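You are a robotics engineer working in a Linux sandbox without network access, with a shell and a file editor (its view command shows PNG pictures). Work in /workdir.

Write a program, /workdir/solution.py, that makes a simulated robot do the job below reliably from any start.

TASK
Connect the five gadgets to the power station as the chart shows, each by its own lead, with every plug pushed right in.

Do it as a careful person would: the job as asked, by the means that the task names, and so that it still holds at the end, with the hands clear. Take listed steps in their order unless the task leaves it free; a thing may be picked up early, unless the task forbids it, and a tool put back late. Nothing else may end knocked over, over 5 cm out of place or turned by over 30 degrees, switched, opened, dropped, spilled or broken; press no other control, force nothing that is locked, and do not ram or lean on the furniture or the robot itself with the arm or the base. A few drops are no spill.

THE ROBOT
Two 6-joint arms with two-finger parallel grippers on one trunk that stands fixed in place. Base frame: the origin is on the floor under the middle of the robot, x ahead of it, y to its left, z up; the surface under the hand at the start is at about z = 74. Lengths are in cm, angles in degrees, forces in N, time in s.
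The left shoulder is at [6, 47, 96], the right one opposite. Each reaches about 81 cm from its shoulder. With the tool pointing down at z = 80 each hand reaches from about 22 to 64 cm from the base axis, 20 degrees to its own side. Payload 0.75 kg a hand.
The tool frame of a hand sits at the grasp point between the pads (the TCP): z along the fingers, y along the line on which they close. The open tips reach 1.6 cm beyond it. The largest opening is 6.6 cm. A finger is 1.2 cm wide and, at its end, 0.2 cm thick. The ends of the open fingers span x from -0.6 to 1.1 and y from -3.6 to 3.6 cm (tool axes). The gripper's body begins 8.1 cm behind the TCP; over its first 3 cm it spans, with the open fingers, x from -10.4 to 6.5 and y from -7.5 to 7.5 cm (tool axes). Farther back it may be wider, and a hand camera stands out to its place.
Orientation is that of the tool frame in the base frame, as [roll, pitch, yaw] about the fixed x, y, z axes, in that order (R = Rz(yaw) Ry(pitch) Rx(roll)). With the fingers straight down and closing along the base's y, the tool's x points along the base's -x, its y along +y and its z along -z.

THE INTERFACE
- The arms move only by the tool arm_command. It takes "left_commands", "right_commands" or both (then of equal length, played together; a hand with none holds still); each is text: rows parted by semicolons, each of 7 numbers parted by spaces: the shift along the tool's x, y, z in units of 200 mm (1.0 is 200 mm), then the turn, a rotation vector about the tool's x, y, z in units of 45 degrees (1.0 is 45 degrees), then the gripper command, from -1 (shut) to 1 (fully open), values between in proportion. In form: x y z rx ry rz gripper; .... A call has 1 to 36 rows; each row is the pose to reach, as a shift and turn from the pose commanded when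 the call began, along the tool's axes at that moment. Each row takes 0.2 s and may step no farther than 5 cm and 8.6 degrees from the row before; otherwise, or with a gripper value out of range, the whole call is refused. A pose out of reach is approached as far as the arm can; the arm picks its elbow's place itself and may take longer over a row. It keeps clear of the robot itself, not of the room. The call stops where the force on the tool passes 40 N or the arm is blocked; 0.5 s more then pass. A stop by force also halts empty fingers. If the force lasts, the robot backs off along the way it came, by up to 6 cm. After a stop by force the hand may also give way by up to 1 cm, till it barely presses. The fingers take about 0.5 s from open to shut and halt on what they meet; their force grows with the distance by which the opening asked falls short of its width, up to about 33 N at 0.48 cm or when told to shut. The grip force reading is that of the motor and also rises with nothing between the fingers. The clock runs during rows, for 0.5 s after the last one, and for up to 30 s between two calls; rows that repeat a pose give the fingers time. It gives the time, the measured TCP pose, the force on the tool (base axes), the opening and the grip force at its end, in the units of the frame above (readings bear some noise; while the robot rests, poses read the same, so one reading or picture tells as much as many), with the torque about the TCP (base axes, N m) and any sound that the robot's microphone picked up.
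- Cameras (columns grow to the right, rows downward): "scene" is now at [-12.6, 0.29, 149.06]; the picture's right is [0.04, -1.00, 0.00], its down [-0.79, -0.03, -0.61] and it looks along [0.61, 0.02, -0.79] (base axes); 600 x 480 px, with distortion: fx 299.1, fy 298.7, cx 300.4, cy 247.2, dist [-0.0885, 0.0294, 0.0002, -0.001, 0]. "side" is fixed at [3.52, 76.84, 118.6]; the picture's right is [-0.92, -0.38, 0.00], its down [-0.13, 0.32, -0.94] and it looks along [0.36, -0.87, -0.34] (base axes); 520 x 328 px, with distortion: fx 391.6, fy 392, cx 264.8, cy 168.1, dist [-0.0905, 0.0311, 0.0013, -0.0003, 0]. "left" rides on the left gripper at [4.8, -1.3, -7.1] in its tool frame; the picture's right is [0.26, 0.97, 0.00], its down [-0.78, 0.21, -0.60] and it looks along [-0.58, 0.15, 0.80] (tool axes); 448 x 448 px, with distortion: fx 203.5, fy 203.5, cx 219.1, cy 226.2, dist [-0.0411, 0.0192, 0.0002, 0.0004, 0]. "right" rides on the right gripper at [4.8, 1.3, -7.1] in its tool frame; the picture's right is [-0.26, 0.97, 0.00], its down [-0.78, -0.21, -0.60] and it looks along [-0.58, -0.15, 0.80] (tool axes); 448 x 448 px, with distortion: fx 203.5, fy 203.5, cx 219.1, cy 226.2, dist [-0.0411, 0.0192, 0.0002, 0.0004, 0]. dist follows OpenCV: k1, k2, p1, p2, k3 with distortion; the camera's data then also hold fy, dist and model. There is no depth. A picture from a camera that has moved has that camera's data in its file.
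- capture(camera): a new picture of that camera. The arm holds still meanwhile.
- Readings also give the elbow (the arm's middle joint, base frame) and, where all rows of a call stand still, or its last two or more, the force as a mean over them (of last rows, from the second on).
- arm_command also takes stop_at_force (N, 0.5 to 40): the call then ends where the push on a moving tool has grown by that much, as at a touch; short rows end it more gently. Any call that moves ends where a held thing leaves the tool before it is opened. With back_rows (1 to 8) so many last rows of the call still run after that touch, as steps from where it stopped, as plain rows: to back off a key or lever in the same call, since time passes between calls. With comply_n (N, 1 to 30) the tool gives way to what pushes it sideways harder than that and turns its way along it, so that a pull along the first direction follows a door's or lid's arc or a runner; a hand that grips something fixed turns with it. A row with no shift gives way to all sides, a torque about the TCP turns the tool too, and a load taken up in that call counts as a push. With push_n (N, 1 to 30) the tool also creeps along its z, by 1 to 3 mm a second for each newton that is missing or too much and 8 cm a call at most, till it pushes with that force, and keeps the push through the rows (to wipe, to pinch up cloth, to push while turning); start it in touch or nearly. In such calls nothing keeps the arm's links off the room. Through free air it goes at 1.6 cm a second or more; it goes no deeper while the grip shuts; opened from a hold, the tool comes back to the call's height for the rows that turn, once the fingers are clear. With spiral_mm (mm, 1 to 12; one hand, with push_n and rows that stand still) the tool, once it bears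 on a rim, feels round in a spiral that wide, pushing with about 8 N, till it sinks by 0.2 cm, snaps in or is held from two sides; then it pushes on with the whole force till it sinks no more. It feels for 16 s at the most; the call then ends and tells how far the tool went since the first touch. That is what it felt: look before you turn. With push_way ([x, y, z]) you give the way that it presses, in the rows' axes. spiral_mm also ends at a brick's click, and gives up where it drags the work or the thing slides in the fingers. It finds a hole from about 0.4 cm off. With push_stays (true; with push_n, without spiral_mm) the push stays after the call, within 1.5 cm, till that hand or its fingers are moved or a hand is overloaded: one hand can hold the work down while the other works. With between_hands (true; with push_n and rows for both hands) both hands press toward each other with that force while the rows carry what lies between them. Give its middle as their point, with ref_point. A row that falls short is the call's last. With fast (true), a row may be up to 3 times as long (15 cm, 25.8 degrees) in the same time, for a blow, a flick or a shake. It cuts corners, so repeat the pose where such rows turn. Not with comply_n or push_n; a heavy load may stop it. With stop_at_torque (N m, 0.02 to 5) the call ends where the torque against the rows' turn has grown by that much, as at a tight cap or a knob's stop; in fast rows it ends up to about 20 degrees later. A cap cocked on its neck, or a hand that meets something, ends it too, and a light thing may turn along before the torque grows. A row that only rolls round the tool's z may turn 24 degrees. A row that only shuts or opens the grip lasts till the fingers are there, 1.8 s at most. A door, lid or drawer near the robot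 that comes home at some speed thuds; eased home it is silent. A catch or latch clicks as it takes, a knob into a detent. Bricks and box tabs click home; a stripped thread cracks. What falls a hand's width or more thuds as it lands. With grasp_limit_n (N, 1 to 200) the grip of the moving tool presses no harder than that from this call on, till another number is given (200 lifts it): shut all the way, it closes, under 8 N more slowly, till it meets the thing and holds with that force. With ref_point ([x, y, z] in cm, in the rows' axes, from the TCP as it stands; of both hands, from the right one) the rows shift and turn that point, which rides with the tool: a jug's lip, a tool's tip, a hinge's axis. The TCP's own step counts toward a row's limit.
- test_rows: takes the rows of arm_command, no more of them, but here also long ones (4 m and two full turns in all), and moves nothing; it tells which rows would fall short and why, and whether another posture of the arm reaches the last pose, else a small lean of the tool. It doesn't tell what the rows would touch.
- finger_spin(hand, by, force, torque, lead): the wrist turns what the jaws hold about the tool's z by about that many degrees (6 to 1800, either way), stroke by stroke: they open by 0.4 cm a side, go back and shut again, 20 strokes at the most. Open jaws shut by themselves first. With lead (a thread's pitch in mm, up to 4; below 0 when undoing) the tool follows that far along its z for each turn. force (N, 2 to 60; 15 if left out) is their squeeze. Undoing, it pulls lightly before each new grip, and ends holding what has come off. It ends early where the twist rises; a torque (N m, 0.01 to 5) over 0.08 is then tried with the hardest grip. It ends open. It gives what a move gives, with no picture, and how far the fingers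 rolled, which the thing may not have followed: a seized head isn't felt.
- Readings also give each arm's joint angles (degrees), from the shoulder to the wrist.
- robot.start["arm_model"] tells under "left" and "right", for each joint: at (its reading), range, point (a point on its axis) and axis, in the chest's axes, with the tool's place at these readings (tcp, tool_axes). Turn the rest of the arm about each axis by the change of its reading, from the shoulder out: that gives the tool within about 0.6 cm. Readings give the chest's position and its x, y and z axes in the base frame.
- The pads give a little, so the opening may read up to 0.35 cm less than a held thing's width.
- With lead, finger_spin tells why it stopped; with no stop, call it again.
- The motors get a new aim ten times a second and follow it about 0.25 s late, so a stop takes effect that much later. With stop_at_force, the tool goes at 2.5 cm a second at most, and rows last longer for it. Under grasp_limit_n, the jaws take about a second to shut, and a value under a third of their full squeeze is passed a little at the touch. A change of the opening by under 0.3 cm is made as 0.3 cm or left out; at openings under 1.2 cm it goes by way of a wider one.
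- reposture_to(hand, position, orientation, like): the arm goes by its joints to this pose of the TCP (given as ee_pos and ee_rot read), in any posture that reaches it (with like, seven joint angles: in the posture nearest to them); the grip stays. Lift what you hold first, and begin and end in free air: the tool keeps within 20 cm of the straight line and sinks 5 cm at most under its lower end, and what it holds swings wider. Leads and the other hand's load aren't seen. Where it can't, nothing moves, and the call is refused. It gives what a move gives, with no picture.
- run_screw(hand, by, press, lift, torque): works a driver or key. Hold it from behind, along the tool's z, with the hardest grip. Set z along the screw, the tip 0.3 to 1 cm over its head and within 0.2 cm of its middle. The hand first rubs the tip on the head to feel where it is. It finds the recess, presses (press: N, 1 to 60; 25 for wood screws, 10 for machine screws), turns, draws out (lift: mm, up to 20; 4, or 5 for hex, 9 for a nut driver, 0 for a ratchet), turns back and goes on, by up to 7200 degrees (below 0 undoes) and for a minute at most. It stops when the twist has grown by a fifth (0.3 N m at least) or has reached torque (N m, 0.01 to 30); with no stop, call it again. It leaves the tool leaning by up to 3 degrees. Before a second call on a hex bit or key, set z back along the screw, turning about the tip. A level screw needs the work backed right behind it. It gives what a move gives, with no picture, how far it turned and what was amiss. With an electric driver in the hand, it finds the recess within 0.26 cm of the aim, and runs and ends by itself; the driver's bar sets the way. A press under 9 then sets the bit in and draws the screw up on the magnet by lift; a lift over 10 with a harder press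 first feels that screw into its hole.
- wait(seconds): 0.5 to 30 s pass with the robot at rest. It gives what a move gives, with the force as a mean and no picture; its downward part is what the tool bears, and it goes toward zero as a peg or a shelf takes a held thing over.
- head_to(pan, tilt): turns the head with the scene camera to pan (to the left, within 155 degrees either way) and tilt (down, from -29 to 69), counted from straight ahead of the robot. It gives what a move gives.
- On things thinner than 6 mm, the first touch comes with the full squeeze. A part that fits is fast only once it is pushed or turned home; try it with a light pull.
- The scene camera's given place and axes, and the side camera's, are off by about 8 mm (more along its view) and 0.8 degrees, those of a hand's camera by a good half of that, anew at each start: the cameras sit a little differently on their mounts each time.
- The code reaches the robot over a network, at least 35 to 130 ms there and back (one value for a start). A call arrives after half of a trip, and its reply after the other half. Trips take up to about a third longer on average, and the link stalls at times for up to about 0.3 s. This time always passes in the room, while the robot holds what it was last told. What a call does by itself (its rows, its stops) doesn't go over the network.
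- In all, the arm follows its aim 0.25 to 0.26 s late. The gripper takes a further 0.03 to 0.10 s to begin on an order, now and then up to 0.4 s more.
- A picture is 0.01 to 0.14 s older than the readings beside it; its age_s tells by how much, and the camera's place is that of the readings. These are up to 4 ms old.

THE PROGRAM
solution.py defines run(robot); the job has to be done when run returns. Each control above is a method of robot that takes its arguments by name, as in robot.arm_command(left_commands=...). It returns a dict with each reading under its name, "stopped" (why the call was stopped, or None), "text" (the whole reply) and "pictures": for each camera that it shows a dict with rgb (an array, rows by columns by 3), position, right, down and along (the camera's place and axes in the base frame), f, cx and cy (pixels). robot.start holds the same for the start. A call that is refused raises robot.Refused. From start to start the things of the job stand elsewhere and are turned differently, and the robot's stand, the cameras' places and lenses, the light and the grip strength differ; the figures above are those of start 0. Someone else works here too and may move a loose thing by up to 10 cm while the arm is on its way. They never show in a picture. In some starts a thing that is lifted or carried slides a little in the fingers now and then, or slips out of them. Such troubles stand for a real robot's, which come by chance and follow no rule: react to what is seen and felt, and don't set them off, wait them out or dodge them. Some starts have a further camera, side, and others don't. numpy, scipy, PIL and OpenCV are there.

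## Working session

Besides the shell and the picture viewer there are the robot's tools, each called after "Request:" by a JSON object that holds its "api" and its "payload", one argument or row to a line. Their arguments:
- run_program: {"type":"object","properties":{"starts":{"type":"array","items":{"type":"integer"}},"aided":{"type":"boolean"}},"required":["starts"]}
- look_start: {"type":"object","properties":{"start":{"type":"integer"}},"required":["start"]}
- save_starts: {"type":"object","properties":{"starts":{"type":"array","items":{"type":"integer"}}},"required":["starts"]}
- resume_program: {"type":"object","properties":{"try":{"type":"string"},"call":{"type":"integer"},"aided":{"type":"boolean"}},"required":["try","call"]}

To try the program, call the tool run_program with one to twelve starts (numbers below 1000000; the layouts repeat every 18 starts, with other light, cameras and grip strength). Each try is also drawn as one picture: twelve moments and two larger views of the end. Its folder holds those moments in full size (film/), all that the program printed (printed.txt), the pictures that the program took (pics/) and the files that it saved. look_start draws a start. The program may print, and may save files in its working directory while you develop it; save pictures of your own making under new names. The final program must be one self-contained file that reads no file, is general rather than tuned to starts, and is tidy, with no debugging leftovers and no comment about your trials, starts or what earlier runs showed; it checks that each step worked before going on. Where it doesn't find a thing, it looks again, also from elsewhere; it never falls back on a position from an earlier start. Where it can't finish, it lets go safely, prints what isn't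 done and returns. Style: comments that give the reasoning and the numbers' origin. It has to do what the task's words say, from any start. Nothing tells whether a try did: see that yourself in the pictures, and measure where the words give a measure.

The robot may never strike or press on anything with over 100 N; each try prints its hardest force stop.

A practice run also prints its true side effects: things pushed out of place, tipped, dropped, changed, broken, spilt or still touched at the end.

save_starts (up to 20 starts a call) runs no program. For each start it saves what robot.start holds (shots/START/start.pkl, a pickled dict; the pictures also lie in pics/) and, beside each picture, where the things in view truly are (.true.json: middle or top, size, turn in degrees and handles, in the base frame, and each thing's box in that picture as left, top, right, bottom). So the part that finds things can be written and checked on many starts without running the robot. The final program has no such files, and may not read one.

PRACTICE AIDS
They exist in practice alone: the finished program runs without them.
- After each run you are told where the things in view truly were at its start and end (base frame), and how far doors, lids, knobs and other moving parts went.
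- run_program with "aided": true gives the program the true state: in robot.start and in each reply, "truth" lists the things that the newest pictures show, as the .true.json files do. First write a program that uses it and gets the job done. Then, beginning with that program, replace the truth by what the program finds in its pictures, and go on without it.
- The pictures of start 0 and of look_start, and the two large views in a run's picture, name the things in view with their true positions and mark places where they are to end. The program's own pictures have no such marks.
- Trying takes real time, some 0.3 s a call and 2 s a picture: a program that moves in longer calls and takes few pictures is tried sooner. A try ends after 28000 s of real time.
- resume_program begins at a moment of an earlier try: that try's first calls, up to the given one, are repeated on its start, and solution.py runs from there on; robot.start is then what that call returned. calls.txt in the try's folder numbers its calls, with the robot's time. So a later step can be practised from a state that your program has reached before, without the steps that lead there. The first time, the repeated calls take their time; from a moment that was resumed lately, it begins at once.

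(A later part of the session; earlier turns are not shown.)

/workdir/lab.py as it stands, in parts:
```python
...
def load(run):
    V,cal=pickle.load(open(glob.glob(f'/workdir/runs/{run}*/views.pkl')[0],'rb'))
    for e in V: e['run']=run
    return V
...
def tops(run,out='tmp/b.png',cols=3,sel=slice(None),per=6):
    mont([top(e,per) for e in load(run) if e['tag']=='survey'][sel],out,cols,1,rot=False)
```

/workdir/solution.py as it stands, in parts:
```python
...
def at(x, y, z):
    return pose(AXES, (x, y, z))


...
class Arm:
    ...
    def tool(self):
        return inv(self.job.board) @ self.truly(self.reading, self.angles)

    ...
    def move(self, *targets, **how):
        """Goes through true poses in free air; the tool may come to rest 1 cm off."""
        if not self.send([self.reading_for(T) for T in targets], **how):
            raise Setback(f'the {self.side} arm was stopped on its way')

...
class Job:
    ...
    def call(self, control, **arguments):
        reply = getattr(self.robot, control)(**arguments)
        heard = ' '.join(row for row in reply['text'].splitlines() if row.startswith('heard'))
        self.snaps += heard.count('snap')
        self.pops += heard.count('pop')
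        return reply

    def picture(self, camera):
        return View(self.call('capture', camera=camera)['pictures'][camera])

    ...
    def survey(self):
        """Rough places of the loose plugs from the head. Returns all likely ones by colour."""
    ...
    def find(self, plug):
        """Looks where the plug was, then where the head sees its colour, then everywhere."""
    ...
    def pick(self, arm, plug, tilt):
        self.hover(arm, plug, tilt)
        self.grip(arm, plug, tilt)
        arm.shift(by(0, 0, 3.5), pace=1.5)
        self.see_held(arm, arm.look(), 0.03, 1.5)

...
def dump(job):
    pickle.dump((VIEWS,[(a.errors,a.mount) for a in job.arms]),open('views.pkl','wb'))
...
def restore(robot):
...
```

```bash
cd /workdir; cat src/g_job.py
```

```text
# ------------------------------------------------------------------- the job

CARRY_HEIGHT = 7.5          # of the TCP: the fingertips then pass over plugs that are in
GRIP_BEHIND = 0.25          # fingertips behind the body's middle leave its front in view
USUAL_TILT = 15


def grasp_pose(place, tilt, height=0.0, along=-GRIP_BEHIND):
    """The tool's pose with its fingertips on either side of a plug that lies at place."""
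    axes = hand_axes(tilt, heading(place))
    return pose(axes, apply(level(place, height), along * X) - axes @ FINGERTIP)


class Job:
    def __init__(self, robot):
        self.robot, self.kit = robot, Kit()
        self.board = None       # the board's pose in the base frame
        self.drift = spread(0, 0)       # how far it may have slid since it was last seen
        self.head_error = None
        self.arms = [Arm(self, 'left'), Arm(self, 'right')]
        self.plugs = []
        self.snaps = self.pops = 0      # a plug snaps as it goes home, and pops as it leaves

    def other(self, arm):
        return self.arms[arm is self.arms[0]]

    def call(self, control, **arguments):
        reply = getattr(self.robot, control)(**arguments)
        heard = ' '.join(row for row in reply['text'].splitlines() if row.startswith('heard'))
        self.snaps += heard.count('snap')
        self.pops += heard.count('pop')
        return reply

    def picture(self, camera):
        return View(self.call('capture', camera=camera)['pictures'][camera])

    def note(self, *a, **k):
        pass

    # -- finding the board and calibrating the arms on it

    def overview(self):
        """A picture from the head, with its camera placed by the board's edges."""
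        for arm in self.arms:
            arm.park()
        height = TABLE_Z + BOARD_THICKNESS
        for pan, tilt in ((0, 50), (-15, 44), (15, 56)):
            self.call('head_to', pan=pan, tilt=tilt)
            view = self.picture('scene')
            found = None
            if self.board is not None:
                found = view.search(self.kit.edges, self.head_error @ self.board,
                                    spread(0.5, 0.4), 500, 1, (4, 3, 2))
            if found is None or found.share < 0.5:
                # The board may lie anywhere between the hands' reaches of 22 and 64 cm.
                found = view.search(self.kit.edges, at(41, 0, height),
                                    spread((7, 8, 0.6), (0.7, 0.7, 6)), 40000, 6)
            self.note('overview', found.agreeing, found.visible)
            if found.share > 0.4:
                break
        else:
            raise Setback('the board with the station is not to be seen')
        view.camera = inv(found.pose) @ view.given
        seen = level(found.pose if self.board is None else inv(self.head_error) @ found.pose, height)
        if self.board is None:
            self.board, self.head_error = seen, found.pose @ inv(seen)
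        elif norm(step_to(self.board, seen) * (1, 1, 0, 0, 0, 30)) > 0.7:
            self.note('board moved', step_to(self.board, seen))
            self.board, self.drift = seen, spread((0.3, 0.3, 0), (0, 0, 0.5))
        for housing in self.kit.housings:
            self.follow(view, housing)
        return view

    def follow(self, view, housing):
        """Finds a housing anew if it has left its place, as it does when its lead is pulled."""
        there = view.fit(housing.edges, housing.pose, spread((0.15, 0.15, 0.05), 0.3))
        self.note('housing', housing.name, there.agreeing, there.visible)
        if there.share < 0.55:
            found = view.search(housing.edges, housing.pose, spread((3, 1.5, 0.05), (0.3, 0.3, 8)))
            if found.share > there.share + 0.2:
                housing.pose = level(found.pose)
                self.note('housing moved', housing.name, housing.pose[:2, 3], heading(housing.pose))

    def measure_camera(self, view, shift, degrees, far_off=True):
        """Finds a hand camera's pose from the board; the errors turn about the wrist."""
        cov = spread(shift, degrees, lever=-apply(view.tool, WRIST))
        found = (view.search if far_off else view.fit)(self.kit.edges, np.eye(4), cov)
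        view.measured = inv(found.pose) @ view.camera
        return found

    def calibrate(self, arm):
        """The readings are 2 to 6 degrees off, and a socket allows 0.1 cm; the camera, which
        sees both the fingers and the housings, closes that gap."""
        self.other(arm).park()
        for x, y in ((-9, 22), (-4, 16), (-12, 28)):
            arm.move(pose(hand_axes(0), (x, y * arm.sign, 11)), opening=FULL_OPENING, pace=4)
            pair = [arm.look()]
            arm.set_opening(4.3)
            if arm.fit_mount(pair + [arm.look()]):
                break
        else:
            raise Setback(f'the {arm.side} camera does not show its fingers clearly')
        views, good = [], []
        # x, y, z, tilt and yaw: high up at first, then spread over where the hand will work.
        for x, y, z, tilt, yaw in ((-5, 22, 14, 12, 0), (-4, 10, 11, 22, -8), (-2, 3, 7, 30, 0),
                                   (-8, 14, 7, 25, 25), (2, 19, 5.5, 15, 0), (1, 29, 6, 20, -12),
                                   (-6, 26, 9, 28, -30), (-1, 9, 6, 16, 0)):
            target = pose(hand_axes(tilt, yaw * arm.sign), (x, y * arm.sign, z))
            arm.move(arm.within_reach(target), opening=FULL_OPENING)
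            view = arm.look()
            views.append(view)
            found = self.measure_camera(view, *((0.4, 1.2) if len(good) > 1 else (0.8, 3.0)))
            if found.share > 0.4 and found.agreeing > 50:
                good.append(view)
                arm.fit_errors(good)
        good = []
        for view in views:      # once more, now that the guesses are close
            arm.place_view(view)
            if self.measure_camera(view, 0.2, 0.6, far_off=False).share > 0.4:
                good.append(view)
        if len(good) < 4 or np.sum(arm.fit_errors(good) < 5) < 4:
            raise Setback(f'the {arm.side} arm could not be calibrated')
        for view in good:
            arm.place_view(view)
            view.camera = view.measured
        return good

    def look(self, arm):
        """A hand picture, used first to follow the board, which creeps under hard pushes."""
        view = arm.look()
        self.hide_plugged(view)
        self.drift = self.drift + spread((0.02, 0.02, 0), (0, 0, 0.02))
        cov = self.drift + spread(0.06, 0.25, lever=-view.camera[:3, 3])
        if self.drift[0, 0] > 0.15 ** 2:
            found = view.search(self.kit.edges, np.eye(4), cov, 1000, 2, (5, 3, 2))
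        else:
            found = view.fit(self.kit.edges, np.eye(4), cov)
        self.note('board', found.agreeing, found.visible, step_to(np.eye(4), found.pose) * (1, 1, 1, 57, 57, 57))
        if found.agreeing > 40 and found.share > 0.35:
            gain = self.drift @ np.linalg.inv(cov)
            step = gain @ step_to(np.eye(4), found.pose)
            self.board = self.board @ moved(np.eye(4), step * (1, 1, 0, 0, 0, 1))
            self.drift = self.drift - gain @ (cov - found.cov) @ gain.T
        elif found.visible > 100 and found.share < 0.2:
            raise Setback('the board is not where it was')
        arm.place_view(view)
        return view

    def hide_plugged(self, view):
        for plug in self.plugs:
            if plug.state != 'loose':
                plug.hide_in(view, plug.home, 3)

    # -- finding plugs

    def survey(self):
        """Rough places of the loose plugs from the head. Returns all likely ones by colour."""
        view = self.overview()
        self.hide_plugged(view)
        colours, places = Colours(view, self.kit), {}
        for colour in LEADS:
            loose = [p for p in self.plugs if p.colour == colour and p.state == 'loose']
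            if not loose:
                continue
            patches = spot_plugs(colours, colour, [p.kind for p in loose], (-5, 0), 45)
            places[colour] = [p[0].pose[:2, 3] for p in patches if p[0].score > 0.35]
            for plug, sighting in match(loose, patches, 0.45, 0.3):
                plug.pose = sighting.pose
        self.note('survey', view=view)
        return places

    def look_at(self, place, height=7.0):
        """Holds the fingertips of the arm that reaches best over a place, and looks."""
        targets = [(arm, grasp_pose(at(min(place[0], 2), place[1], 0), tilt, height, 0))
                   for tilt in (15, 25) for arm in self.arms]
        arm, target = min(targets, key=lambda t: max(t[0].stretch(t[1]), LONGEST_REACH - 3)
                          - 0.5 * (not t[0].parked))
        self.travel(arm, arm.within_reach(target), opening=FULL_OPENING)
        return self.look(arm)

    def spot(self, view, plug, middle, half):
        """Looks for the plug around middle, noting its mate too if that shows."""
        self.hide_plugged(view)
        colours = Colours(view, self.kit)
        ends = [p for p in (plug, plug.mate) if p.state == 'loose']
        patches = spot_plugs(colours, plug.colour, [p.kind for p in ends], middle, half)
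        for patch in patches:
            self.note('patch', [(s.kind, s.on_edge, round(float(s.score), 2)) for s in patch], patch[0].pose[:3, 3], heading(patch[0].pose))
        found = dict(match(ends, patches, 0.55, 0.15))
        for end, sighting in found.items():
            end.pose, end.on_edge = sighting.pose, sighting.on_edge
        self.note('spot', view=view, plug=plug)
        return colours if plug in found else None

    def find(self, plug):
        """Looks where the plug was, then where the head sees its colour, then everywhere."""
        def places():
            if plug.pose is not None:
                yield plug.pose[:2, 3]
            yield from self.survey()[plug.colour]
            yield from itertools.product((0, -11), (30, 15, 0, -15, -30))

        looked = []
        for place in places():
            if all(norm(np.subtract(place, p)) > 3 for p in looked):
                looked.append(place)
                if self.spot(self.look_at(place), plug, place, 10):
                    return
        raise Setback(f'the {plug.name} is not to be seen')

    # -- taking and leaving a plug

    def least_tilt(self, arm, place, height=0.0, least=USUAL_TILT):
        """Tilting draws the wrist back and so adds reach. None if that is not enough."""
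        for reach, most in ((LONGEST_REACH - 1.5, 26), (LONGEST_REACH, 37)):
            for tilt in [*range(least, most + 1), *range(least - 1, 4, -1)]:
                tool = grasp_pose(place, tilt, height)
                if arm.stretch(tool) <= reach and (height or self.kit.clear_of(tool, 3)):
                    return tilt
        return None

    def inserting_arms(self, plug):
        """The arms that reach the plug's socket, each with its least tilt, the better first."""
        height = plug.home[2, 3] - plug.height / 2
        tilts = [(self.least_tilt(arm, plug.home, height), arm) for arm in self.arms]
        return sorted([t for t in tilts if t[0]], key=lambda t: t[0])

    def travel(self, arm, target, **how):
        """Up, across and down, keeping short of the housings."""
        self.other(arm).park()
        way = []
        for T in [target] if arm.parked else [arm.tool(), target]:
            way.append(at(0, 0, max(CARRY_HEIGHT - T[2, 3], 0)) @ T)
        if len(way) == 2 and abs(way[0][1, 3] - way[1][1, 3]) > 4:
            way[1:1] = [at(min(2 - T[0, 3], 0), 0, 0) @ T for T in way]
        arm.move(*way, target, **how)

    def hover(self, arm, plug, tilt):
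        """Looks at the plug from just above it. Returns the cords that lie near it."""
        self.travel(arm, grasp_pose(plug.pose, tilt, 4.5), opening=FULL_OPENING)
        colours = self.spot(self.look(arm), plug, plug.pose[:2, 3], 3)
        if not colours:
            raise Setback(f'the {plug.name} is no longer there')
        cords = cords_near(colours, plug)
        self.note('cords', plug.name, int(np.sum(np.all(np.abs(cords) < (2.6, plug.width / 2 + 0.9), 1))), distance(np.outer([-2.4, -1.2, 0, 1.2, 2.2], (1, 0)), cords))
        return cords

    def grip(self, arm, plug, tilt, along=-GRIP_BEHIND):
        """Takes the plug by its sides and finds its pose in the hand."""
        arm.move(grasp_pose(plug.pose, tilt, 3, along), opening=plug.width + 1.2)
        arm.nudge(grasp_pose(plug.pose, tilt, 2, along))
        view = arm.look()
        found = view.fit(plug.edges(), plug.pose, lying_spread(plug.pose, 0.15, 3))
        self.note('low', found.agreeing, found.visible, step_to(plug.pose, found.pose) * (1, 1, 1, 57, 57, 57), view=view, plug=plug)
        if found.share < 0.35:
            raise Setback(f'the {plug.name} is no longer there')
        plug.pose = found.pose
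        for height in (0.9, 0.3, 0.05, 0.05):
            arm.nudge(grasp_pose(plug.pose, tilt, height, along))
        arm.set_opening(0, rest=4)
        if abs(arm.gap - plug.held_gap) > 0.15:
            raise Setback(f'the fingers closed to {arm.gap:.2f} cm on the {plug.name}')
        # One picture gives no depth, but a plug that is still on the board has a known height.
        view = arm.look()
        arm.hide_fingers(view, [-arm.sign])     # the other finger is behind the plug
        middle = apply(view.tool, apply(inv(view.tool), plug.pose[:3, 3]) * (1, 0, 1))
        across = view.tool[:3, 1]
        ahead = unit(np.cross(across, Z))
        guess = pose(np.c_[ahead, across, np.cross(ahead, across)], (*middle[:2], plug.height / 2))
        found = view.fit(plug.edges(), guess, spread((0.15, 0.04, 0.03), (1, 0.7, 1), axes=guess[:3, :3]))
        arm.plug, arm.held = plug, inv(view.tool) @ found.pose
        self.note('grip', found.agreeing, found.visible, step_to(guess, found.pose) * (1, 1, 1, 57, 57, 57), apply(view.tool, FINGERTIP)[2], arm.gap, view=view, plug=plug, held=arm.held)

    def pick(self, arm, plug, tilt):
        self.hover(arm, plug, tilt)
        self.grip(arm, plug, tilt)
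        arm.shift(by(0, 0, 3.5), pace=1.5)
        self.see_held(arm, arm.look(), 0.03, 1.5)

    def see_held(self, arm, view, slide, pitch, with_nose=True):
        plug = arm.plug
        if abs(arm.gap - plug.held_gap) > 0.15:
            raise Setback(f'the {plug.name} slipped out of the fingers')
        arm.hide_fingers(view, [-arm.sign])
        guess = view.tool @ arm.held
        pads = apply(view.tool, 0.7 * FINGERTIP)
        cov = spread((slide, 0.02, slide), (0.3, pitch, 0.6), guess[:3, 3] - pads, guess[:3, :3])
        found = view.fit(plug.edges(with_nose), guess, cov)
        arm.held = inv(view.tool) @ found.pose
        self.note('held', found.agreeing, found.visible, step_to(guess, found.pose) * (1, 1, 1, 57, 57, 57), view=view, plug=plug, held=arm.held)

    def put_down(self, arm, place):
        def tool_for(height):
            return level(place, height + arm.plug.height / 2) @ inv(arm.held)

        self.travel(arm, tool_for(2.5), pace=2)
        for height in (1.2, 0.4, 0.1):
            arm.nudge(tool_for(height))
        self.release(arm)

    def release(self, arm):
        plug = arm.plug
        plug.pose = arm.tool() @ arm.held
        arm.plug = arm.held = None
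        arm.set_opening(plug.width + 1.3)
        arm.shift(by(-0.5, 0, 5.5), pace=2)

    # -- plugging in

    def see_socket(self, arm, socket, cov, far_off=False):
        view, plug = arm.look(), arm.plug
        self.hide_plugged(view)
        plug.hide_in(view, view.tool @ arm.held)
        cov = cov + spread(0.025, 0.15, lever=socket[:3, 3] - view.camera[:3, 3])
        found = (view.search if far_off else view.fit)(plug.socket_edges, socket, cov)
        self.note('socket', found.agreeing, found.visible, step_to(plug.socket, found.pose) * (1, 1, 1, 57, 57, 57), np.sqrt(np.diag(found.cov)[:3]), view=view, plug=plug, socket=found.pose)
        if found.share < 0.3:
            raise Setback(f'the {plug.housing.name} is not where it was')
        return view, found

    def line_up(self, arm, lift):
        """Brings the plug's tip to the mouth of its socket. Returns the socket's pose."""
        plug = arm.plug
        socket = plug.socket

        def tool_for(short, up=0.0):
            return level(socket, socket[2, 3] + up) @ at(-short - plug.tip[0], 0, 0) @ inv(arm.held)

        if norm((arm.tool() @ arm.held - plug.home)[:3, 3]) > 5:
            self.travel(arm, tool_for(6.5, 3), pace=2)
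        else:
            arm.nudge(tool_for(5.5, 1.2), pace=1.5)
        view, found = self.see_socket(arm, socket, self.drift + spread((0.2, 0.2, 0.08), (0.3, 0.3, 1)), True)
        socket = found.pose
        self.see_held(arm, view, 0.03, 1.5)
        arm.move(tool_for(5.5, 1.2))
        for short in (4.5, 3.5, 2.7, 2, 1.6, 1.3, 1, 0.8, 0.6, 0.45, 0.3, 0.15):
            # Close up, half steps sideways average out the scatter of the motors' aim.
            arm.nudge(tool_for(short, lift), np.array([1, .5, .5, .5, .5, .5]) if short < 3 else 1)
            if short in (4.5, 2.7, 1.6, 1):
                view, found = self.see_socket(arm, socket, found.cov)
                socket = found.pose
                self.see_held(arm, view, 0.01, 0.4, short > 3)
        return at(0, 0, lift) @ socket

    def push(self, arm, socket):
        """Feeds the nose in gently, then presses it home. Tells whether it snapped."""
        plug, snaps = arm.plug, self.snaps

        def miss():
            return socket[:3, 3] - apply(arm.tool() @ arm.held, plug.tip)

        def lead(force):
            return arm.give(arm.held[:3, 3], force * X)

        arm.shift(by(0.2, 0, 0))
        pressing, depth = 0, 0
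        for force in (2, 4, 6) + (8,) * 12:
            gone, depth = -miss()[0] - depth, -miss()[0]
            self.note('push', force, miss(), norm(arm.force))
            if (force == pressing and gone < 0.2) or abs(miss()[2]) > 0.3 or self.snaps > snaps:
                break
            command = arm.stepped(arm.command, lead(force - pressing)
                                  + by(max(gone, 0), *0.5 * miss()[1:]))
            rub = [arm.stepped(command, by(0, 0, z)) for z in (0.25, 0.25, -0.25, -0.25, 0.1)] if force == 4 else []
            pressing = force
            if not arm.send(rub + [command], rest=3):
                break
        steady = arm.command
        for force in (10, 15, 20, 24, 27):
            if self.snaps > snaps or abs(miss()[2]) > 0.35 or depth < 0.1:
                break
            peak = arm.stepped(steady, lead(force))
            if not arm.send([peak] * 3 + [steady], pace=4.9, rest=0) and self.snaps == snaps:
                arm.send([steady])
            depth = -miss()[0]
            self.note('push', force + 8, miss(), norm(arm.force))
        self.drift = self.drift + spread((0.2, 0.1, 0), (0, 0, 0.2))
        if arm.command is not arm.reading:
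            arm.shift(-0.75 * lead(pressing), rest=2)
        self.note('result', plug.name, self.snaps > snaps, force + 8, miss())
        return self.snaps > snaps

    def insert(self, arm):
        plug = arm.plug
        for lift in (0, 0.12, -0.12):
            socket = self.line_up(arm, lift)
            if self.push(arm, socket):
                plug.state = 'home'
                return self.release(arm)
            # A nose that is part way in holds firmly enough to drag the housing along.
            arm.shift(by(-1.6, 0, 0), pace=0.5, rest=3)
            _, found = self.see_socket(arm, socket, spread((0.8, 0.15, 0.08), (0.3, 0.3, 2)), True)
            self.note('backed', found.pose[:3, 3] - socket[:3, 3])
            if socket[0, 3] - found.pose[0, 3] > 0.5:
                plug.state = 'home' if self.push(arm, found.pose @ at(-0.5, 0, 0)) else 'started'
                return self.release(arm)
        raise Setback(f'the {plug.name} did not go into its socket')

    # -- the whole

    def free_place(self, plug, wish, reach, arms, courses=()):
        """A place near the wished one that the arms reach and that no cord comes near."""
        view = self.look_at(wish[:2, 3], 11)
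        colours, per_cm = Colours(view, self.kit), 5
        busy, cells = colours.from_above(colours.all_but(plug.colour), wish[:2, 3], reach + 7, per_cm)
        free, _ = colours.from_above(colours.wood.astype(np.float32), wish[:2, 3], reach + 7, per_cm)
        busy = (busy > 0.35) | ((free < 0.5) & on_board(cells, 0.5))
        room = cv2.distanceTransform((~busy).astype(np.uint8), cv2.DIST_L2, 5) / per_cm
        avoid = np.vstack([*courses, spine(plug.mate.pose)])
        steps, places = np.arange(-reach, reach + 0.1, 0.5), []
        for dx, dy, yaw in itertools.product(steps[::2], steps, range(-45, 46, 15)):
            place = at(dx, dy, 0) @ wish @ pose(about(Z, yaw))
            if np.all(on_board(spine(place), 1.5)) and place[0, 3] > -14:
                clear = min(sample(room, ((spine(place) - cells[0, 0, :2]) * per_cm)[:, ::-1]).min(),
                            distance(spine(place), avoid))
                stretch = max(arm.stretch(grasp_pose(place, 25)) for arm in arms)
                places.append((2 * max(3.2 - clear, 0) ** 2 + 0.02 * abs(yaw) + 0.1 * np.hypot(dx, dy)
                               + 0.3 * max(stretch - 56, 0) + 100 * (stretch > 57.8), clear, place))
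        for cost, clear, place in sorted(places, key=lambda p: p[0])[:300]:
            if all(self.least_tilt(arm, place) for arm in arms):
                self.note('room', cost, clear, place[:2, 3], heading(place), view=view)
                return place
        raise Setback(f'there is no room for the {plug.name}')

    def carry(self, arm, plug, place):
        tilt = max(self.least_tilt(arm, place), self.least_tilt(arm, plug.pose))
        self.note('carry', plug.name, arm.side, tilt, place[:2, 3], heading(place))
        self.pick(arm, plug, tilt)
        self.put_down(arm, place)

    def nearest_arm(self, plug):
        tilts = [(self.least_tilt(arm, plug.pose), arm.stretch(grasp_pose(plug.pose, 15)), arm) for arm in self.arms]
        tilts = [t for t in tilts if t[0]]
        if not tilts:
            raise Setback(f'the {plug.name} is out of reach')
        return min(tilts, key=lambda t: t[1])[2]

    def connect(self, plug):
        self.find(plug)
        options = self.inserting_arms(plug)
        direct = [(self.least_tilt(arm, plug.pose, least=tilt), tilt, arm) for tilt, arm in options]
        direct = [d for d in direct if d[0] and d[0] <= options[0][0] + 10 and (d[0] >= d[1] or d[1] == USUAL_TILT)]
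        if direct:
            tilt, _, arm = min(direct, key=lambda d: d[0])
            self.note('direct', plug.name, arm.side, tilt)
            self.pick(arm, plug, tilt)
            self.insert(arm)
        else:
            giver, taker = self.nearest_arm(plug), options[0][1]
            middle = apply(inv(self.board), (0, 0, 0))[1]
            self.carry(giver, plug, self.free_place(plug, at(-3, middle + 2 * taker.sign, 0), 11, [giver, taker]))

    def let_go(self, arm):
        if arm.parked:
            return
        tool = arm.tool()
        if arm.opening == 0:
            if tool[2, 3] > 2.2 and arm.gap > 0.3:
                back = at(min(-1 - tool[0, 3], 0), 0, 0) @ tool
                arm.move(back, at(0, 0, 2.0 - tool[2, 3]) @ back)
            if arm.plug:
                arm.plug.pose = arm.tool() @ arm.held
            arm.plug = arm.held = None
            arm.set_opening(3)
        arm.rise(CARRY_HEIGHT)
```

```bash
cd /workdir; cat hooks/rec.py hooks/plan.py build.py; cat tmp/pushes.py tmp/errs.py; cat lab.py; cat py; ls; ls runs | tail -20
```

```text
# ---- development hooks
import pickle, time
np.set_printoptions(precision=2,suppress=True,linewidth=170)
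class Rec:
    def __init__(s,robot): s.r=robot; s.start=robot.start; s.truth={}; s.fresh={}; s.n=0; s.t=0; s.Refused=robot.Refused; s.take(robot.start)
    def take(s,o):
        if 'truth' in o: s.fresh={t['name']:t for t in o['truth']}; s.truth.update(s.fresh)
        s.t=o.get('time',s.t)
    def __getattr__(s,k):
        f=getattr(s.r,k)
        def g(**kw):
            o=f(**kw); s.n+=1
            if k=='capture': s.take(o)
            s.t=o.get('time',s.t)
            if o.get('stopped'): print(f'  [{s.n}] STOP',o['stopped'][:60])
            for l in o['text'].split('\n'):
                if 'heard' in l and 'snap' not in l: print(f'  [{s.n}]',l[:100])
            return o
        return g
VIEWS=[]
def truth_board(job):
    b=job.robot.truth['charging board']; return pose(about(Z,(b['yaw']+180)%180-90),(*b['centre'][:2],74.9))
def truth_in_board(job,name,fresh=True):
    t=(job.robot.fresh if fresh else job.robot.truth).get(name)
    if t is None: return None
    T=inv(truth_board(job))@pose(about(Z,t['yaw']+90),t['centre']); return T,t
def keep(job,view,tag,**kw):
    d=dict(view.__dict__); d.pop('log',None); d['hidden']=np.packbits(d['hidden'])
    VIEWS.append(dict(tag=tag,n=job.robot.n,view=d,truth=dict(job.robot.fresh),tboard=truth_board(job) if job.robot.truth else None,**kw))
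def dump(job):
    pickle.dump((VIEWS,[(a.errors,a.mount) for a in job.arms]),open('views.pkl','wb'))
LOGF=open('log.txt','w')
def note(self,*a,view=None,plug=None,**kw):
    a=[np.round(x,2) if isinstance(x,(float,np.floating)) else x for x in a]
    if view is not None:
        arm=[x for x in self.arms if not x.parked]
        keep(self,view,a[0],plug=plug and plug.name,kind=plug and plug.kind,mount=arm[0].mount if arm else None,side=arm[0].side if arm else None,board=self.board,ppose=plug and plug.pose,seated=[(p.colour,p.kind,p.housing.name,p.port) for p in self.plugs if p.state!='loose'],**kw)
        r=plug and self.robot.truth and truth_in_board(self,plug.name)
        if r and a[0] in('spot','low') and plug.pose is not None: a+=['err',(plug.pose-r[0])[:3,3],round((heading(plug.pose)-heading(r[0])+90)%180-90),r[1]['tilt'],r[1]['foot_top_z']]
        if r and 'held' in kw: T=view.tool@kw['held']; a+=['err',(T-r[0])[:3,3],round(np.degrees(np.arccos(T[2,0]))-r[1]['tilt'],1)]
        if a[0]=='survey':
            a+=[' | '.join(f"{p.name[:2]}{p.kind[0]} {p.pose[0,3]:.0f},{p.pose[1,3]:.0f} {heading(p.pose):.0f}" for p in self.plugs if p.state=='loose' and p.pose is not None)]
            if self.robot.truth: a+=['B',truth_board(self)[:2,3],round(heading(truth_board(self)))]
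    if a[0]=='cords' and a[2]>0: print(f'[{self.robot.n}]',*a)
    print(f'[{self.robot.n}]',*a,file=LOGF,flush=True)
    if a[0] in ('direct','carry','result','board moved','housing moved','backed','slide'): print(f'[{self.robot.n} t{self.robot.t:.0f}]',*a)
Job.note=note

CK={}
def state(job):
    g=lambda o,ks:{k:getattr(o,k) for k in ks}
    return dict(job=g(job,('board','drift','head_error','snaps','pops')),arms=[g(a,('errors','mount','given_mount','command','opening','parked','model','chest','shoulder','held'))|{'plug':a.plug and a.plug.name} for a in job.arms],
      housings=[h.pose for h in job.kit.housings],plugs=[{k:v for k,v in p.__dict__.items() if k not in('housing','mate')}|{'housing':p.housing.name} for p in job.plugs])
def checkpoint(job,**kw):
    CK[job.robot.n]=pickle.dumps(state(job)|kw); pickle.dump(CK,open('ck.pkl','wb')); print(f'[{job.robot.n}] CK',kw,file=LOGF,flush=True)
def restore(robot):
    st=pickle.loads(RESUME[1]); robot.start['arm_model']={s:a['model'] for s,a in zip(('left','right'),st['arms'])}
    o=robot.wait(seconds=0.5)
    for k in o:
        if k!='pictures': robot.start[k]=o[k]
    fake=dict(right=(1,0,0),down=(0,1,0),along=(0,0,1),position=(0,0,0)); robot.start['pictures']=dict(left=fake,right=fake)
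    job=Job(Rec(robot)); job.robot.n=RESUME[0]+1; job.__dict__.update(st['job']); H={h.name:h for h in job.kit.housings}
    for h,p in zip(job.kit.housings,st['housings']): h.pose=p
    for d in st['plugs']:
        p=Plug(d['colour'],H[d['housing']],d['port']); p.__dict__.update({k:v for k,v in d.items() if k!='housing'}); job.plugs.append(p)
    for p in job.plugs: p.mate=[q for q in job.plugs if q.colour==p.colour and q is not p][0]
    for a,d in zip(job.arms,st['arms']):
        a.__dict__.update(d); a.plug=([p for p in job.plugs if p.name==d['plug']] or [None])[0]
    return job,st
RESUME=None
CHART=[('red','fan'),('yellow','speaker'),('black','night light'),('white','clock'),('purple','battery')]
def aside(job,plug,x,y,yaw):
    job.find(plug); place=pose(about(Z,yaw),(x,y,0)); arm=job.nearest_arm(plug)
    if not job.least_tilt(arm,place): place=job.free_place(plug,place,8,[arm])
    job.carry(arm,plug,place)
def run(robot):
    t0=time.time(); first=0
    if RESUME: job,st=restore(robot); first=st['step']
    else: job=Job(Rec(robot))
    try:
        if not RESUME:
            v=job.overview(); keep(job,v,'scene')
            for arm in job.arms:
                vs=job.calibrate(arm)
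                job.note(arm.side,len(vs),arm.errors,arm.fit_errors(vs))
            H={h.name:h for h in job.kit.housings}
            for k,(c,g) in enumerate(CHART):
                a=Plug(c,H['station'],k+1); b=Plug(c,H[g]); a.mate,b.mate=b,a; job.plugs+=[a,b]
        P={p.name[0]+p.name.split()[1][0]:p for p in job.plugs}
        y=job.board[1,3]
        for step,n in list(enumerate(ORDERS[0 if y<-4.5 else 1 if y<1 else 2].split()))[first:]:
            checkpoint(job,step=step); plug=P[n[:2]]; fails=0; job.survey()
            for _ in range(5):
                try:
                    if ':' in n: aside(job,plug,*eval(n[3:])); break
                    job.connect(plug)
                    if plug.state!='loose': break
                except Setback as e:
                    print(e); fails+=1
                    for arm in job.arms: job.let_go(arm)
                    if fails==2: break
        job.survey()
    finally:
        dump(job); print('real',round(time.time()-t0),'sim',job.robot.t,'calls',job.robot.n,'home',sum(p.state=='home' for p in job.plugs),'pops',job.pops)
ORDERS=['rs rw ws:4,-27.8,0 ps pw bs bw yw:3,34,0 ys yw ww ws','rs rw ws:4,-27.8,0 ps pw bs:-1,-3,0 bw bs yw:1,18,0 ys yw ww ws','rs rw ws:4,-27.8,0 ps pw ww bs bw ws yw ys']
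import glob,sys
src=''.join(open(f).read() for f in sorted(glob.glob('/workdir/src/[a-y]_*.py')))
open('/workdir/sol.py','w').write(src)
if len(sys.argv)>1:
    extra='' if sys.argv[1]=='final' else ''.join(open('/workdir/hooks/'+n+'.py').read() for n in sys.argv[1:])
    open('/workdir/solution.py','w').write(src+extra)
import sys,re,glob
for run in sys.argv[1:]:
    row=[]; print(run)
    for l in open(glob.glob(f'runs/{run}*/log.txt')[0]):
        m=re.match(r'\[(\d+)\] push (\d+) \[(.*?)\] ([\d.]+)',l)
        if m: v=[round(100*float(x)) for x in m[3].split()]; row.append(f'{m[2] if int(m[2])>8 else ""}{":" if int(m[2])>8 else ""}{-v[0]},{v[1]},{v[2]}')
        elif ' direct ' in l: w=l.split(); head=f'{w[0]}{w[2][:2]}{w[3][0]} {w[5][0]}{w[6]}'
        elif ' result ' in l: print(head,' '.join(row),'OK' if 'True' in l else 'FAIL'); row=[]
import sys,re,glob
for run in sys.argv[1:]:
    print(run); g=h=s=None
    for l in open(glob.glob(f'runs/{run}*/log.txt')[0]):
        w=l.replace('[',' ').replace(']',' ').split()
        if w[1]=='direct': head=f'{w[0]:>4} {w[2][:2]}{w[3][0]} {w[5][0]}{w[6]}'
        if w[1] in('grip','held') and 'err' in w:
            k=w.index('err'); t=f'{w[2]}/{w[3]} z{float(w[k+3]):+.2f} p{w[k+4]}'
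            if w[1]=='grip': g=t+f' tip{w[10]} gap{w[11]}'
            else: h=t+f' x{w[k+1]}'
        if w[1]=='socket': s=f'x{w[4]} z{w[6]}'
        if w[1]=='result': print(head,'| grip',g,'| held',h,'| sock',s,'|',w[5],w[6])
import sys; sys.path.insert(0,'/workdir')
import importlib, sol
from sol import *
import pickle, glob, time
from tools import mont
np.set_printoptions(precision=2,suppress=True,linewidth=170)
def load(run):
    V,cal=pickle.load(open(glob.glob(f'/workdir/runs/{run}*/views.pkl')[0],'rb'))
    for e in V: e['run']=run
    return V
def view(e):
    v=View.__new__(View); v.__dict__.update(e['view']); h,w=v.rgb.shape[:2]
    v.hidden=np.unpackbits(v.hidden)[:h*w].reshape(h,w).copy()
    v.log=np.log(cv2.GaussianBlur(v.rgb.astype(np.float32),(0,0),0.7)+20); return v
def crop(v,c,r=50,sc=4,pts=None,gamma=0.7,label=None,pts2=None):
    c=np.round(c).astype(int); im=np.pad(v.rgb,((300,300),(300,300),(0,0)))[c[1]+300-r:c[1]+300+r,c[0]+300-r:c[0]+300+r]
    im=cv2.resize((255*(im[:,:,::-1]/255.)**gamma).astype(np.uint8),None,fx=sc,fy=sc,interpolation=cv2.INTER_CUBIC)
    for P,col in ((pts,(0,255,0)),(pts2,(255,255,0))):
        if P is not None:
            for p in P: cv2.circle(im,tuple(np.round((p-c+r+.5)*sc-.5).astype(int)),1,col,-1)
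    im=im[::-1,::-1].copy()
    if label: cv2.putText(im,label,(3,14),0,0.45,(0,255,0),1)
    return im
HOME=[('yellow','wide',29.9),('yellow','flat',24.1),('black','wide',16.4),('black','barrel',10.6),('purple','wide',2.9),('purple','flat',-2.9),('red','wide',-10.6),('red','barrel',-16.4),('white','wide',-24.1),('white','flat',-29.9)]
def top(e,per=6,x0=-21,x1=17,y=40,label=None):
    v=view(e); xs=np.arange(x1,x0,-1/per); ys=np.arange(y,-y,-1/per)
    P=np.stack(np.meshgrid(xs,ys,[0.3],indexing='ij'),-1)[:,:,0]; uv=v.pixels(P)
    im=sample(v.rgb,uv)[...,::-1]*((apply(inv(v.camera),P)[...,2]>2)[...,None]); im=(255*(im/255.)**0.85).astype(np.uint8).copy()
    cv2.putText(im,label or str(e['n']),(3,14),0,0.45,(0,0,0),2); return im
def tops(run,out='tmp/b.png',cols=3,sel=slice(None),per=6):
    mont([top(e,per) for e in load(run) if e['tag']=='survey'][sel],out,cols,1,rot=False)
#!/bin/sh
PYTHONPATH=$PYTHONPATH:/workdir exec python3 "$@"
__pycache__
ba.py
build.py
chart.py
dev.py
dev2.py
dyn.py
fing.py
fing2.py
fing3.py
gt.py
hooks
kin.py
kin2.py
lab.py
pics
py
rect.py
runs
scn.py
shots
sol.py
solution.py
src
start0
tmp
tools.py
vis.py
008_start0
009_start0
010_start0
011_start0
012_start0
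013_start0
014_start0
015_start4
016_start0
016_start2
016_start3
017_start0
018_start0
019_start0
019_start2
019_start3
o00
o02
o03
o13
```

```bash
cd /workdir; nproc; free -g | head -2; ./py tmp/pushes.py 019_start0 019_start2 019_start3; ls runs/019_start0 runs/019_start0/film | head -40; ls shots
```

```text
2
               total        used        free      shared  buff/cache   available
Mem:               3           0           3           0           0           3
019_start0
[50]res r15 3,4,10 29,6,-8 46,-5,1 46,-5,1 54,1,2 18:76,0,-3 23:82,0,-2 28:116,12,-3 OK
[121]rew l15 3,2,-6 18,-9,-2 36,-6,1 46,3,-1 62,2,0 18:83,3,2 23:118,-2,0 OK
[193]pus r15 -4,-11,-3 5,-12,-4 20,-13,7 29,-10,5 35,-11,9 18:69,-11,6 OK
[239]puw r15 -3,-16,0 1,-14,2 17,-14,4 16,-13,4 22,-12,4 18:39,-7,1 23:81,-7,1 OK
[311]blw l15 7,4,8 17,5,7 28,5,7 32,7,8 46,-4,6 18:63,-3,6 23:73,-4,7 28:111,-22,-5 OK
[359]bls r15 -6,6,7 -1,1,-3 17,1,2 22,2,0 36,2,1 18:84,0,-14 OK
[429]yes l15 3,10,1 38,17,-12 52,8,10 56,8,10 61,7,11 18:111,2,2 OK
[475]yew l15 -6,6,0 24,-16,-4 33,-3,3 44,-3,5 49,-1,5 18:66,1,5 23:115,-1,4 OK
[522]whw r15 2,4,5 15,2,6 20,1,5 25,3,5 27,4,5 18:52,10,6 23:95,11,7 OK
[592]whs l15 10,-2,-7 46,-9,-11 65,-2,-2 65,-2,-1 67,-2,-1 18:86,-7,1 23:88,-7,1 28:122,-5,-6 32:151,-6,-13 35:163,-16,1 FAIL
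[592]whs l15 9,3,-21 36,-3,-20 90,-11,-6 104,-4,12 111,-4,11 18:119,-6,12 23:142,-5,8 28:196,-9,4 32:200,-9,0 35:268,-13,-54 OK
019_start2
[50]res r15 -2,5,1 19,12,-4 46,1,-9 58,-4,3 74,0,12 18:96,-2,5 23:134,-3,-10 OK
[97]rew r20 9,-3,0 41,7,-8 64,-9,20 71,-6,18 18:72,-9,21 23:93,-2,19 28:96,-3,19 32:98,4,17 35:100,5,18 FAIL
[97]rew r20 7,-10,-1 41,5,0 55,-8,25 66,-5,28 18:69,-6,28 23:78,-2,26 28:85,-2,27 32:84,9,26 35:108,8,26 FAIL
[97]rew r20 140,-4,10 157,-37,14 161,-40,15 178,-48,17 181,-48,17 18:225,-36,14 23:254,-29,14 28:261,-30,13 32:267,-30,13 35:270,-30,13 FAIL
[224]pus r15 -10,-7,-5 -2,-2,-3 16,-2,2 20,-4,2 31,-7,0 18:77,-9,-6 OK
[270]puw r15 1,5,9 8,6,8 18,3,6 24,4,6 32,-1,4 18:51,-1,5 23:106,-3,-28 OK
[317]bls r15 -9,-5,-13 -1,-9,-13 20,-3,-9 37,-2,-9 44,-3,-8 18:91,-2,-13 OK
[400]yes l15 8,1,3 22,-9,5 40,-8,8 43,-6,8 50,-1,9 18:71,-3,0 23:102,-5,-6 OK
[447]yew l17 0,-5,2 28,-14,-7 42,-8,5 62,-17,5 18:82,-25,6 23:95,-29,3 28:99,-29,3 32:142,-31,5 OK
[496]whw r15 10,-13,-8 19,-13,-6 23,-14,-2 24,-14,-2 25,-15,-1 18:26,-15,0 23:24,-16,11 28:28,-18,18 32:31,-21,41 FAIL
[496]whw r15 3,6,10 23,3,2 24,-5,14 25,-13,20 26,-13,21 18:26,-13,23 23:25,-13,23 28:29,-19,42 FAIL
[496]whw r15 -10,4,-4 21,20,-7 40,7,4 46,2,4 49,4,5 18:72,5,5 23:115,10,4 OK
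[630]whs l15 2,2,1 26,-11,-9 64,-4,-12 66,-4,-11 71,-3,-9 18:88,-15,-8 23:91,-14,-6 28:102,-10,-8 32:170,-20,-38 FAIL
[630]whs l15 8,3,4 25,-15,2 65,-24,-7 86,-11,-2 92,-9,-2 18:99,-4,-2 23:104,-3,-1 28:115,-4,-6 32:145,-5,-27 35:220,-6,-75 FAIL
[630]whs l15 3,3,-10 40,-15,-16 99,-12,-14 174,-13,-31 18:207,-19,-47 FAIL
019_start3
[50]res r15 -2,-4,15 24,22,6 49,6,-4 67,-3,17 80,-5,16 18:101,-7,17 23:139,7,15 OK
[240]pus r15 -11,-8,-3 -7,-10,-4 10,-8,-6 14,-7,-1 18,-4,-5 18:32,-6,-4 23:63,-7,-16 OK
[288]puw r20 -4,-20,-8 13,-8,0 23,-4,-1 38,7,-1 45,5,-2 18:67,3,-2 23:69,3,-1 28:83,2,-2 32:111,1,3 OK
[463]bls r21 -10,3,5 4,-6,-6 18,-5,-7 24,-2,-8 44,-6,-6 18:91,-4,-11 OK
[510]blw l15 -7,-3,0 16,-22,-2 33,1,4 43,2,6 46,2,5 18:65,-3,5 23:70,-1,-7 28:72,-2,-9 32:73,-2,-11 35:77,-2,-20 FAIL
[510]blw l15 113,-11,-25 145,7,-23 174,20,-24 192,32,-23 193,34,-22 18:193,33,-23 23:195,33,-23 28:202,38,-29 32:203,38,-30 35:255,38,-49 FAIL
[606]whs l15 6,12,8 23,-16,8 55,0,-4 62,1,-3 63,0,-3 18:85,-3,-1 23:112,-4,2 OK
[653]yew l15 6,1,-5 18,-8,-7 33,-4,2 38,-3,1 39,-3,-1 18:66,-4,0 23:80,-6,-2 28:106,-2,-1 OK
[700]yes l15 10,11,3 34,7,-11 45,-1,14 55,0,15 58,0,15 18:72,0,12 23:104,-3,-9 OK
runs/019_start0:
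calls.txt
ck.pkl
film
film.png
log.txt
pics
printed.txt
solution.py
views.pkl

runs/019_start0/film:
00_0s.png
01_40s.png
02_71s.png
03_112s.png
04_179s.png
05_236s.png
06_357s.png
07_442s.png
08_499s.png
09_602s.png
10_688s.png
11_782s.png
0
1
10
11
12
13
14
15
16
17
2
3
4
5
6
7
8
9
```

View /workdir/start0/pics/000_scene.png

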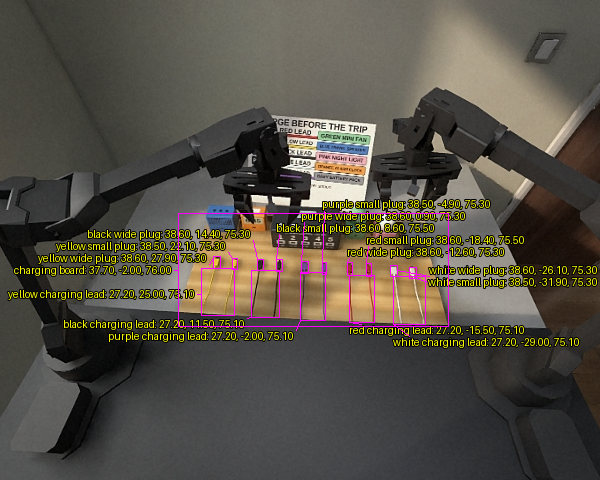

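```bash
cd /workdir; cat tools.py | head -30; ./py -c "
from lab import *
tops('019_start0',cols=3)
"; cat runs/019_start0/printed.txt | cut -c1-160 | head -50
```

```text
import cv2, numpy as np, sys
def mont(files,out,cols=3,sc=1,rot=True,crop=None):
    ims=[]
    for f in files:
        im=cv2.imread(f) if isinstance(f,str) else f
        if crop: im=im[crop[1]:crop[3],crop[0]:crop[2]]
        if rot: im=im[::-1,::-1]
        im=cv2.resize(im,None,fx=sc,fy=sc,interpolation=cv2.INTER_CUBIC).copy()
        if isinstance(f,str): cv2.putText(im,f.split('/')[-1],(3,14),0,0.45,(0,255,0),1)
        ims.append(im)
    h=max(i.shape[0] for i in ims); w=max(i.shape[1] for i in ims)
    ims=[np.pad(i,((0,h-i.shape[0]),(0,w-i.shape[1]),(0,0))) for i in ims]
    while len(ims)%cols: ims.append(np.zeros_like(ims[0]))
    cv2.imwrite(out,np.vstack([np.hstack(ims[i:i+cols]) for i in range(0,len(ims),cols)]))
[50 t66] direct red small plug right 15
[91 t105] result red small plug True 32 [-0.81  0.19  0.09]
[100 t121] carry red wide plug right 15 [-1.    6.77] 0.0
[121 t146] direct red wide plug left 15
[162 t190] result red wide plug True 28 [-1.17 -0.03  0.01]
[169 t202] carry white small plug right 15 [  4.  -27.8] 0.0
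[193 t231] direct purple small plug right 15
  [207] heard: pop
[232 t271] result purple small plug True 23 [-0.69 -0.11  0.08]
[239 t283] direct purple wide plug right 15
[280 t329] result purple wide plug True 28 [-0.79 -0.08 -0.  ]
[287 t341] carry black small plug left 20 [-1. -3.] 0.0
[289] cords black small plug 6 1.0
[311 t372] direct black wide plug left 15
  [350] STOP stopped in row 4 (left hand): the force on the tool passed i
  [352] STOP stopped in row 3 (left hand): the force on the tool passed i
[352 t413] result black wide plug True 32 [-1.11 -0.22 -0.05]
[359 t425] direct black small plug right 15
[361] cords black small plug 20 0.88
[398 t464] result black small plug True 23 [-0.79  0.04 -0.11]
[405 t474] carry yellow wide plug left 15 [ 1. 18.] 0.0
[407] cords yellow wide plug 3 1.26
[429 t503] direct yellow small plug left 15
[468 t541] result yellow small plug True 23 [-1.09  0.02  0.05]
[475 t552] direct yellow wide plug left 15
[515 t595] result yellow wide plug True 28 [-1.13 -0.01  0.03]
[522 t605] direct white wide plug right 15
[524] cords white wide plug 2 1.09
[562 t646] result white wide plug True 28 [-0.93  0.09  0.06]
[571 t660] carry white small plug right 15 [-2.    4.03] 0.0
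[592 t688] direct white small plug left 15
  [631] STOP stopped in row 4 (left hand): the force on the tool passed i
  [633] STOP stopped in row 4 (left hand): the force on the tool passed i
  [635] STOP stopped in row 3 (left hand): the force on the tool passed i
  [637] STOP stopped in row 4 (left hand): the force on the tool passed i
  [639] STOP stopped in row 3 (left hand): the force on the tool passed i
[641 t742] result white small plug False 35 [-1.45 -0.13 -0.01]
[643 t744] backed [0.59 0.02 0.1 ]
  [668] STOP stopped in row 3 (left hand): the force on the tool passed i
  [670] STOP stopped in row 3 (left hand): the force on the tool passed i
  [672] STOP stopped in row 2 (left hand): the force on the tool passed i
  [674] STOP stopped in row 3 (left hand): the force on the tool passed i
  [676] STOP stopped in row 3 (left hand): the force on the tool passed i
[676 t775] result white small plug True 35 [-2.68 -0.13 -0.54]
[681 t782] board moved [ 1.31  0.56  0.    0.    0.   -0.03]
real 628 sim 781.9 calls 681 home 10 pops 1
```

View /workdir/tmp/b.png

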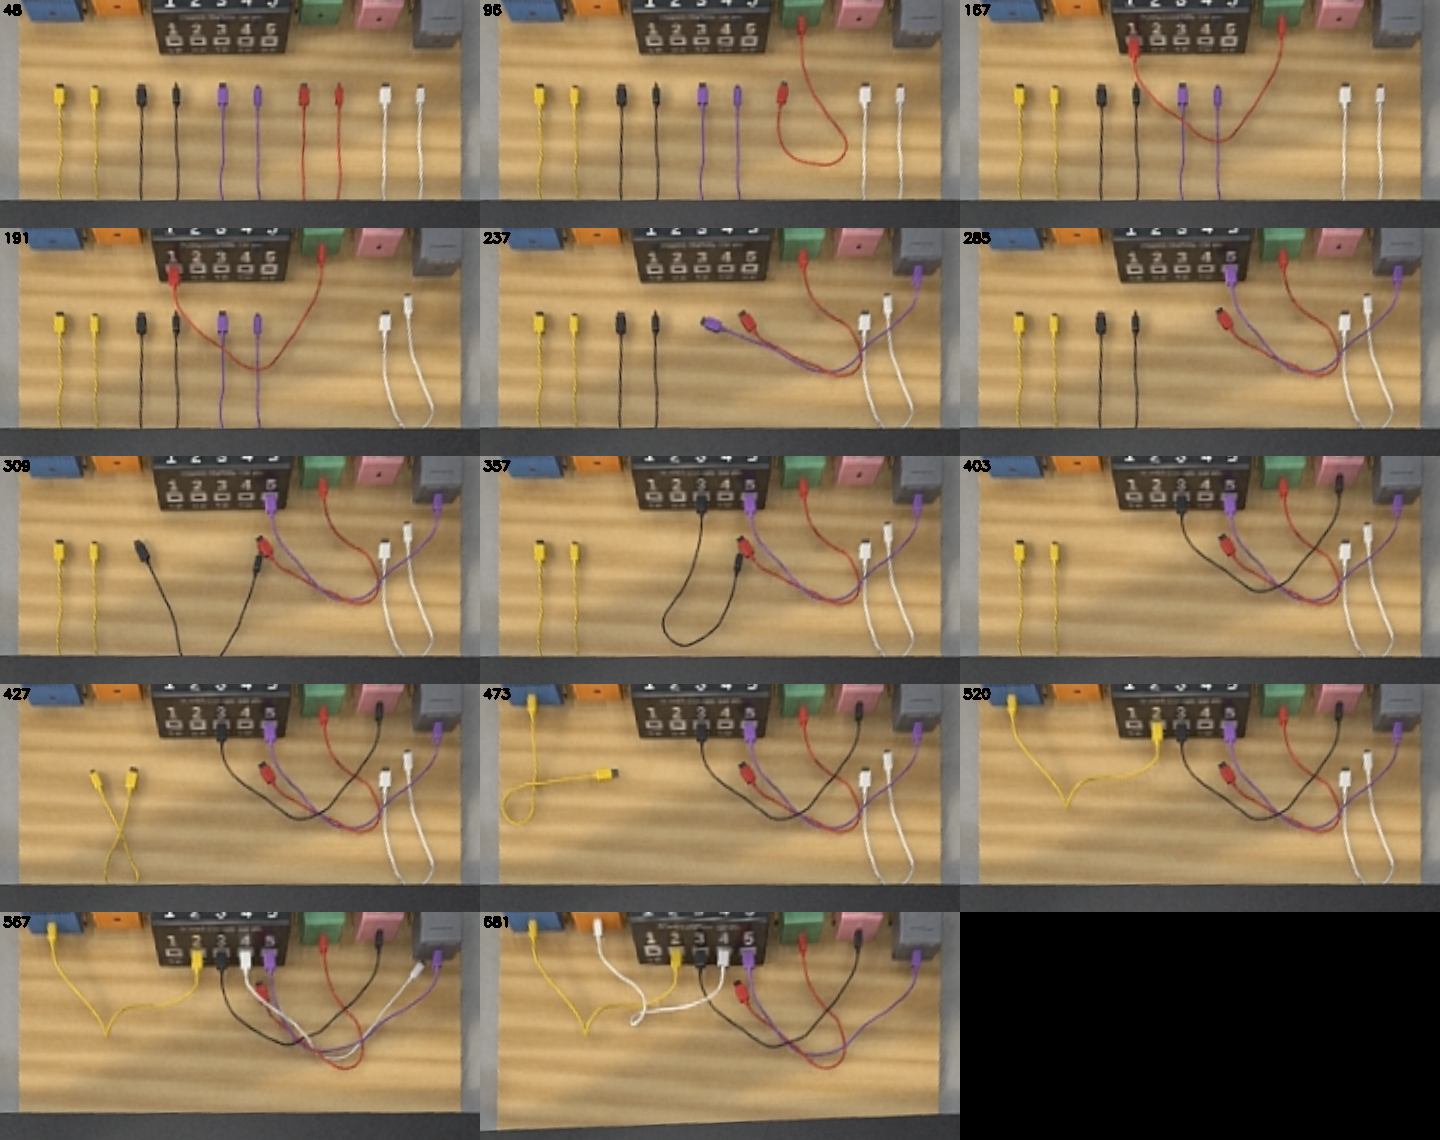

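```bash
cd /workdir; sed -n '203,212p' runs/019_start0/calls.txt | cut -c1-260; grep -n "^\[20[0-9]\]" runs/019_start0/log.txt | cut -c1-170; python3 -c "
import pickle; print(list(pickle.load(open('runs/019_start0/ck.pkl','rb'))))"
```

```text
203 241.0 s arm_command
204 241.1 s capture
205 242.5 s arm_command
206 242.6 s capture
207 247.4 s arm_command
208 247.4 s capture
209 248.6 s arm_command
210 249.6 s arm_command
211 249.6 s capture
212 250.7 s arm_command
141:[204] grip 10 23 [ 0.05  0.04 -0.01  0.02  0.08  1.11] -0.18 1.19 err [-0.13 -0.05 -0.11] 0.1
142:[206] held 13 23 [ 0.01  0.03 -0.01 -0.02 -0.12 -0.05] err [-0.1  -0.03 -0.09] 2.1
143:[208] socket 15 22 [ 0.03 -0.01  0.03 -0.   -0.05 -0.49] [0.12 0.04 0.07]
144:[208] held 14 23 [ 0.01  0.01  0.01  0.   -0.41  0.07] err [0.05 0.13 0.27] -1.8
[45, 93, 164, 188, 234, 282, 306, 354, 400, 424, 470, 517, 564]
```

```bash
cd /workdir; cat > tmp/mkres.py <<'EOF'
# usage: mkres.py RUN CALL hook...   builds solution.py that resumes from a checkpoint
import sys,pickle,glob,subprocess
run,n=sys.argv[1],int(sys.argv[2])
ck=pickle.load(open(glob.glob(f'/workdir/runs/{run}*/ck.pkl')[0],'rb'))
subprocess.run(['python3','/workdir/build.py']+sys.argv[3:])
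open('/workdir/solution.py','a').write(f'\nRESUME=({n},{ck[n]!r})\n')
EOF
cat > hooks/pop.py <<'EOF'
def run(robot):
    job,st=restore(robot)
    P={p.name[0]+p.name.split()[1][0]:p for p in job.plugs}
    plug=P['ps']; job.survey(); job.find(plug); arm=job.arms[1]
    job.pick(arm,plug,15)
    job.call('head_to',pan=-20,tilt=55)
    T=arm.tool(); ims=[]
    def snap():
        v=job.picture('scene'); ims.append(v.rgb)
        try: ims.append(job.picture('side').rgb)
        except Exception as e: pass
        ims.append(job.picture('right').rgb)
    snap()
    for y in (0,-5,-10,-14,-18,-22,-26,-29):
        arm.move(at(0,y,7.5-T[2,3])@T,pace=2); snap(); print(y,job.pops,arm.force)
    pickle.dump(ims,open('ims.pkl','wb'))
EOF
python3 tmp/mkres.py 019_start0 188 rec pop
```

```text
(no output)
```

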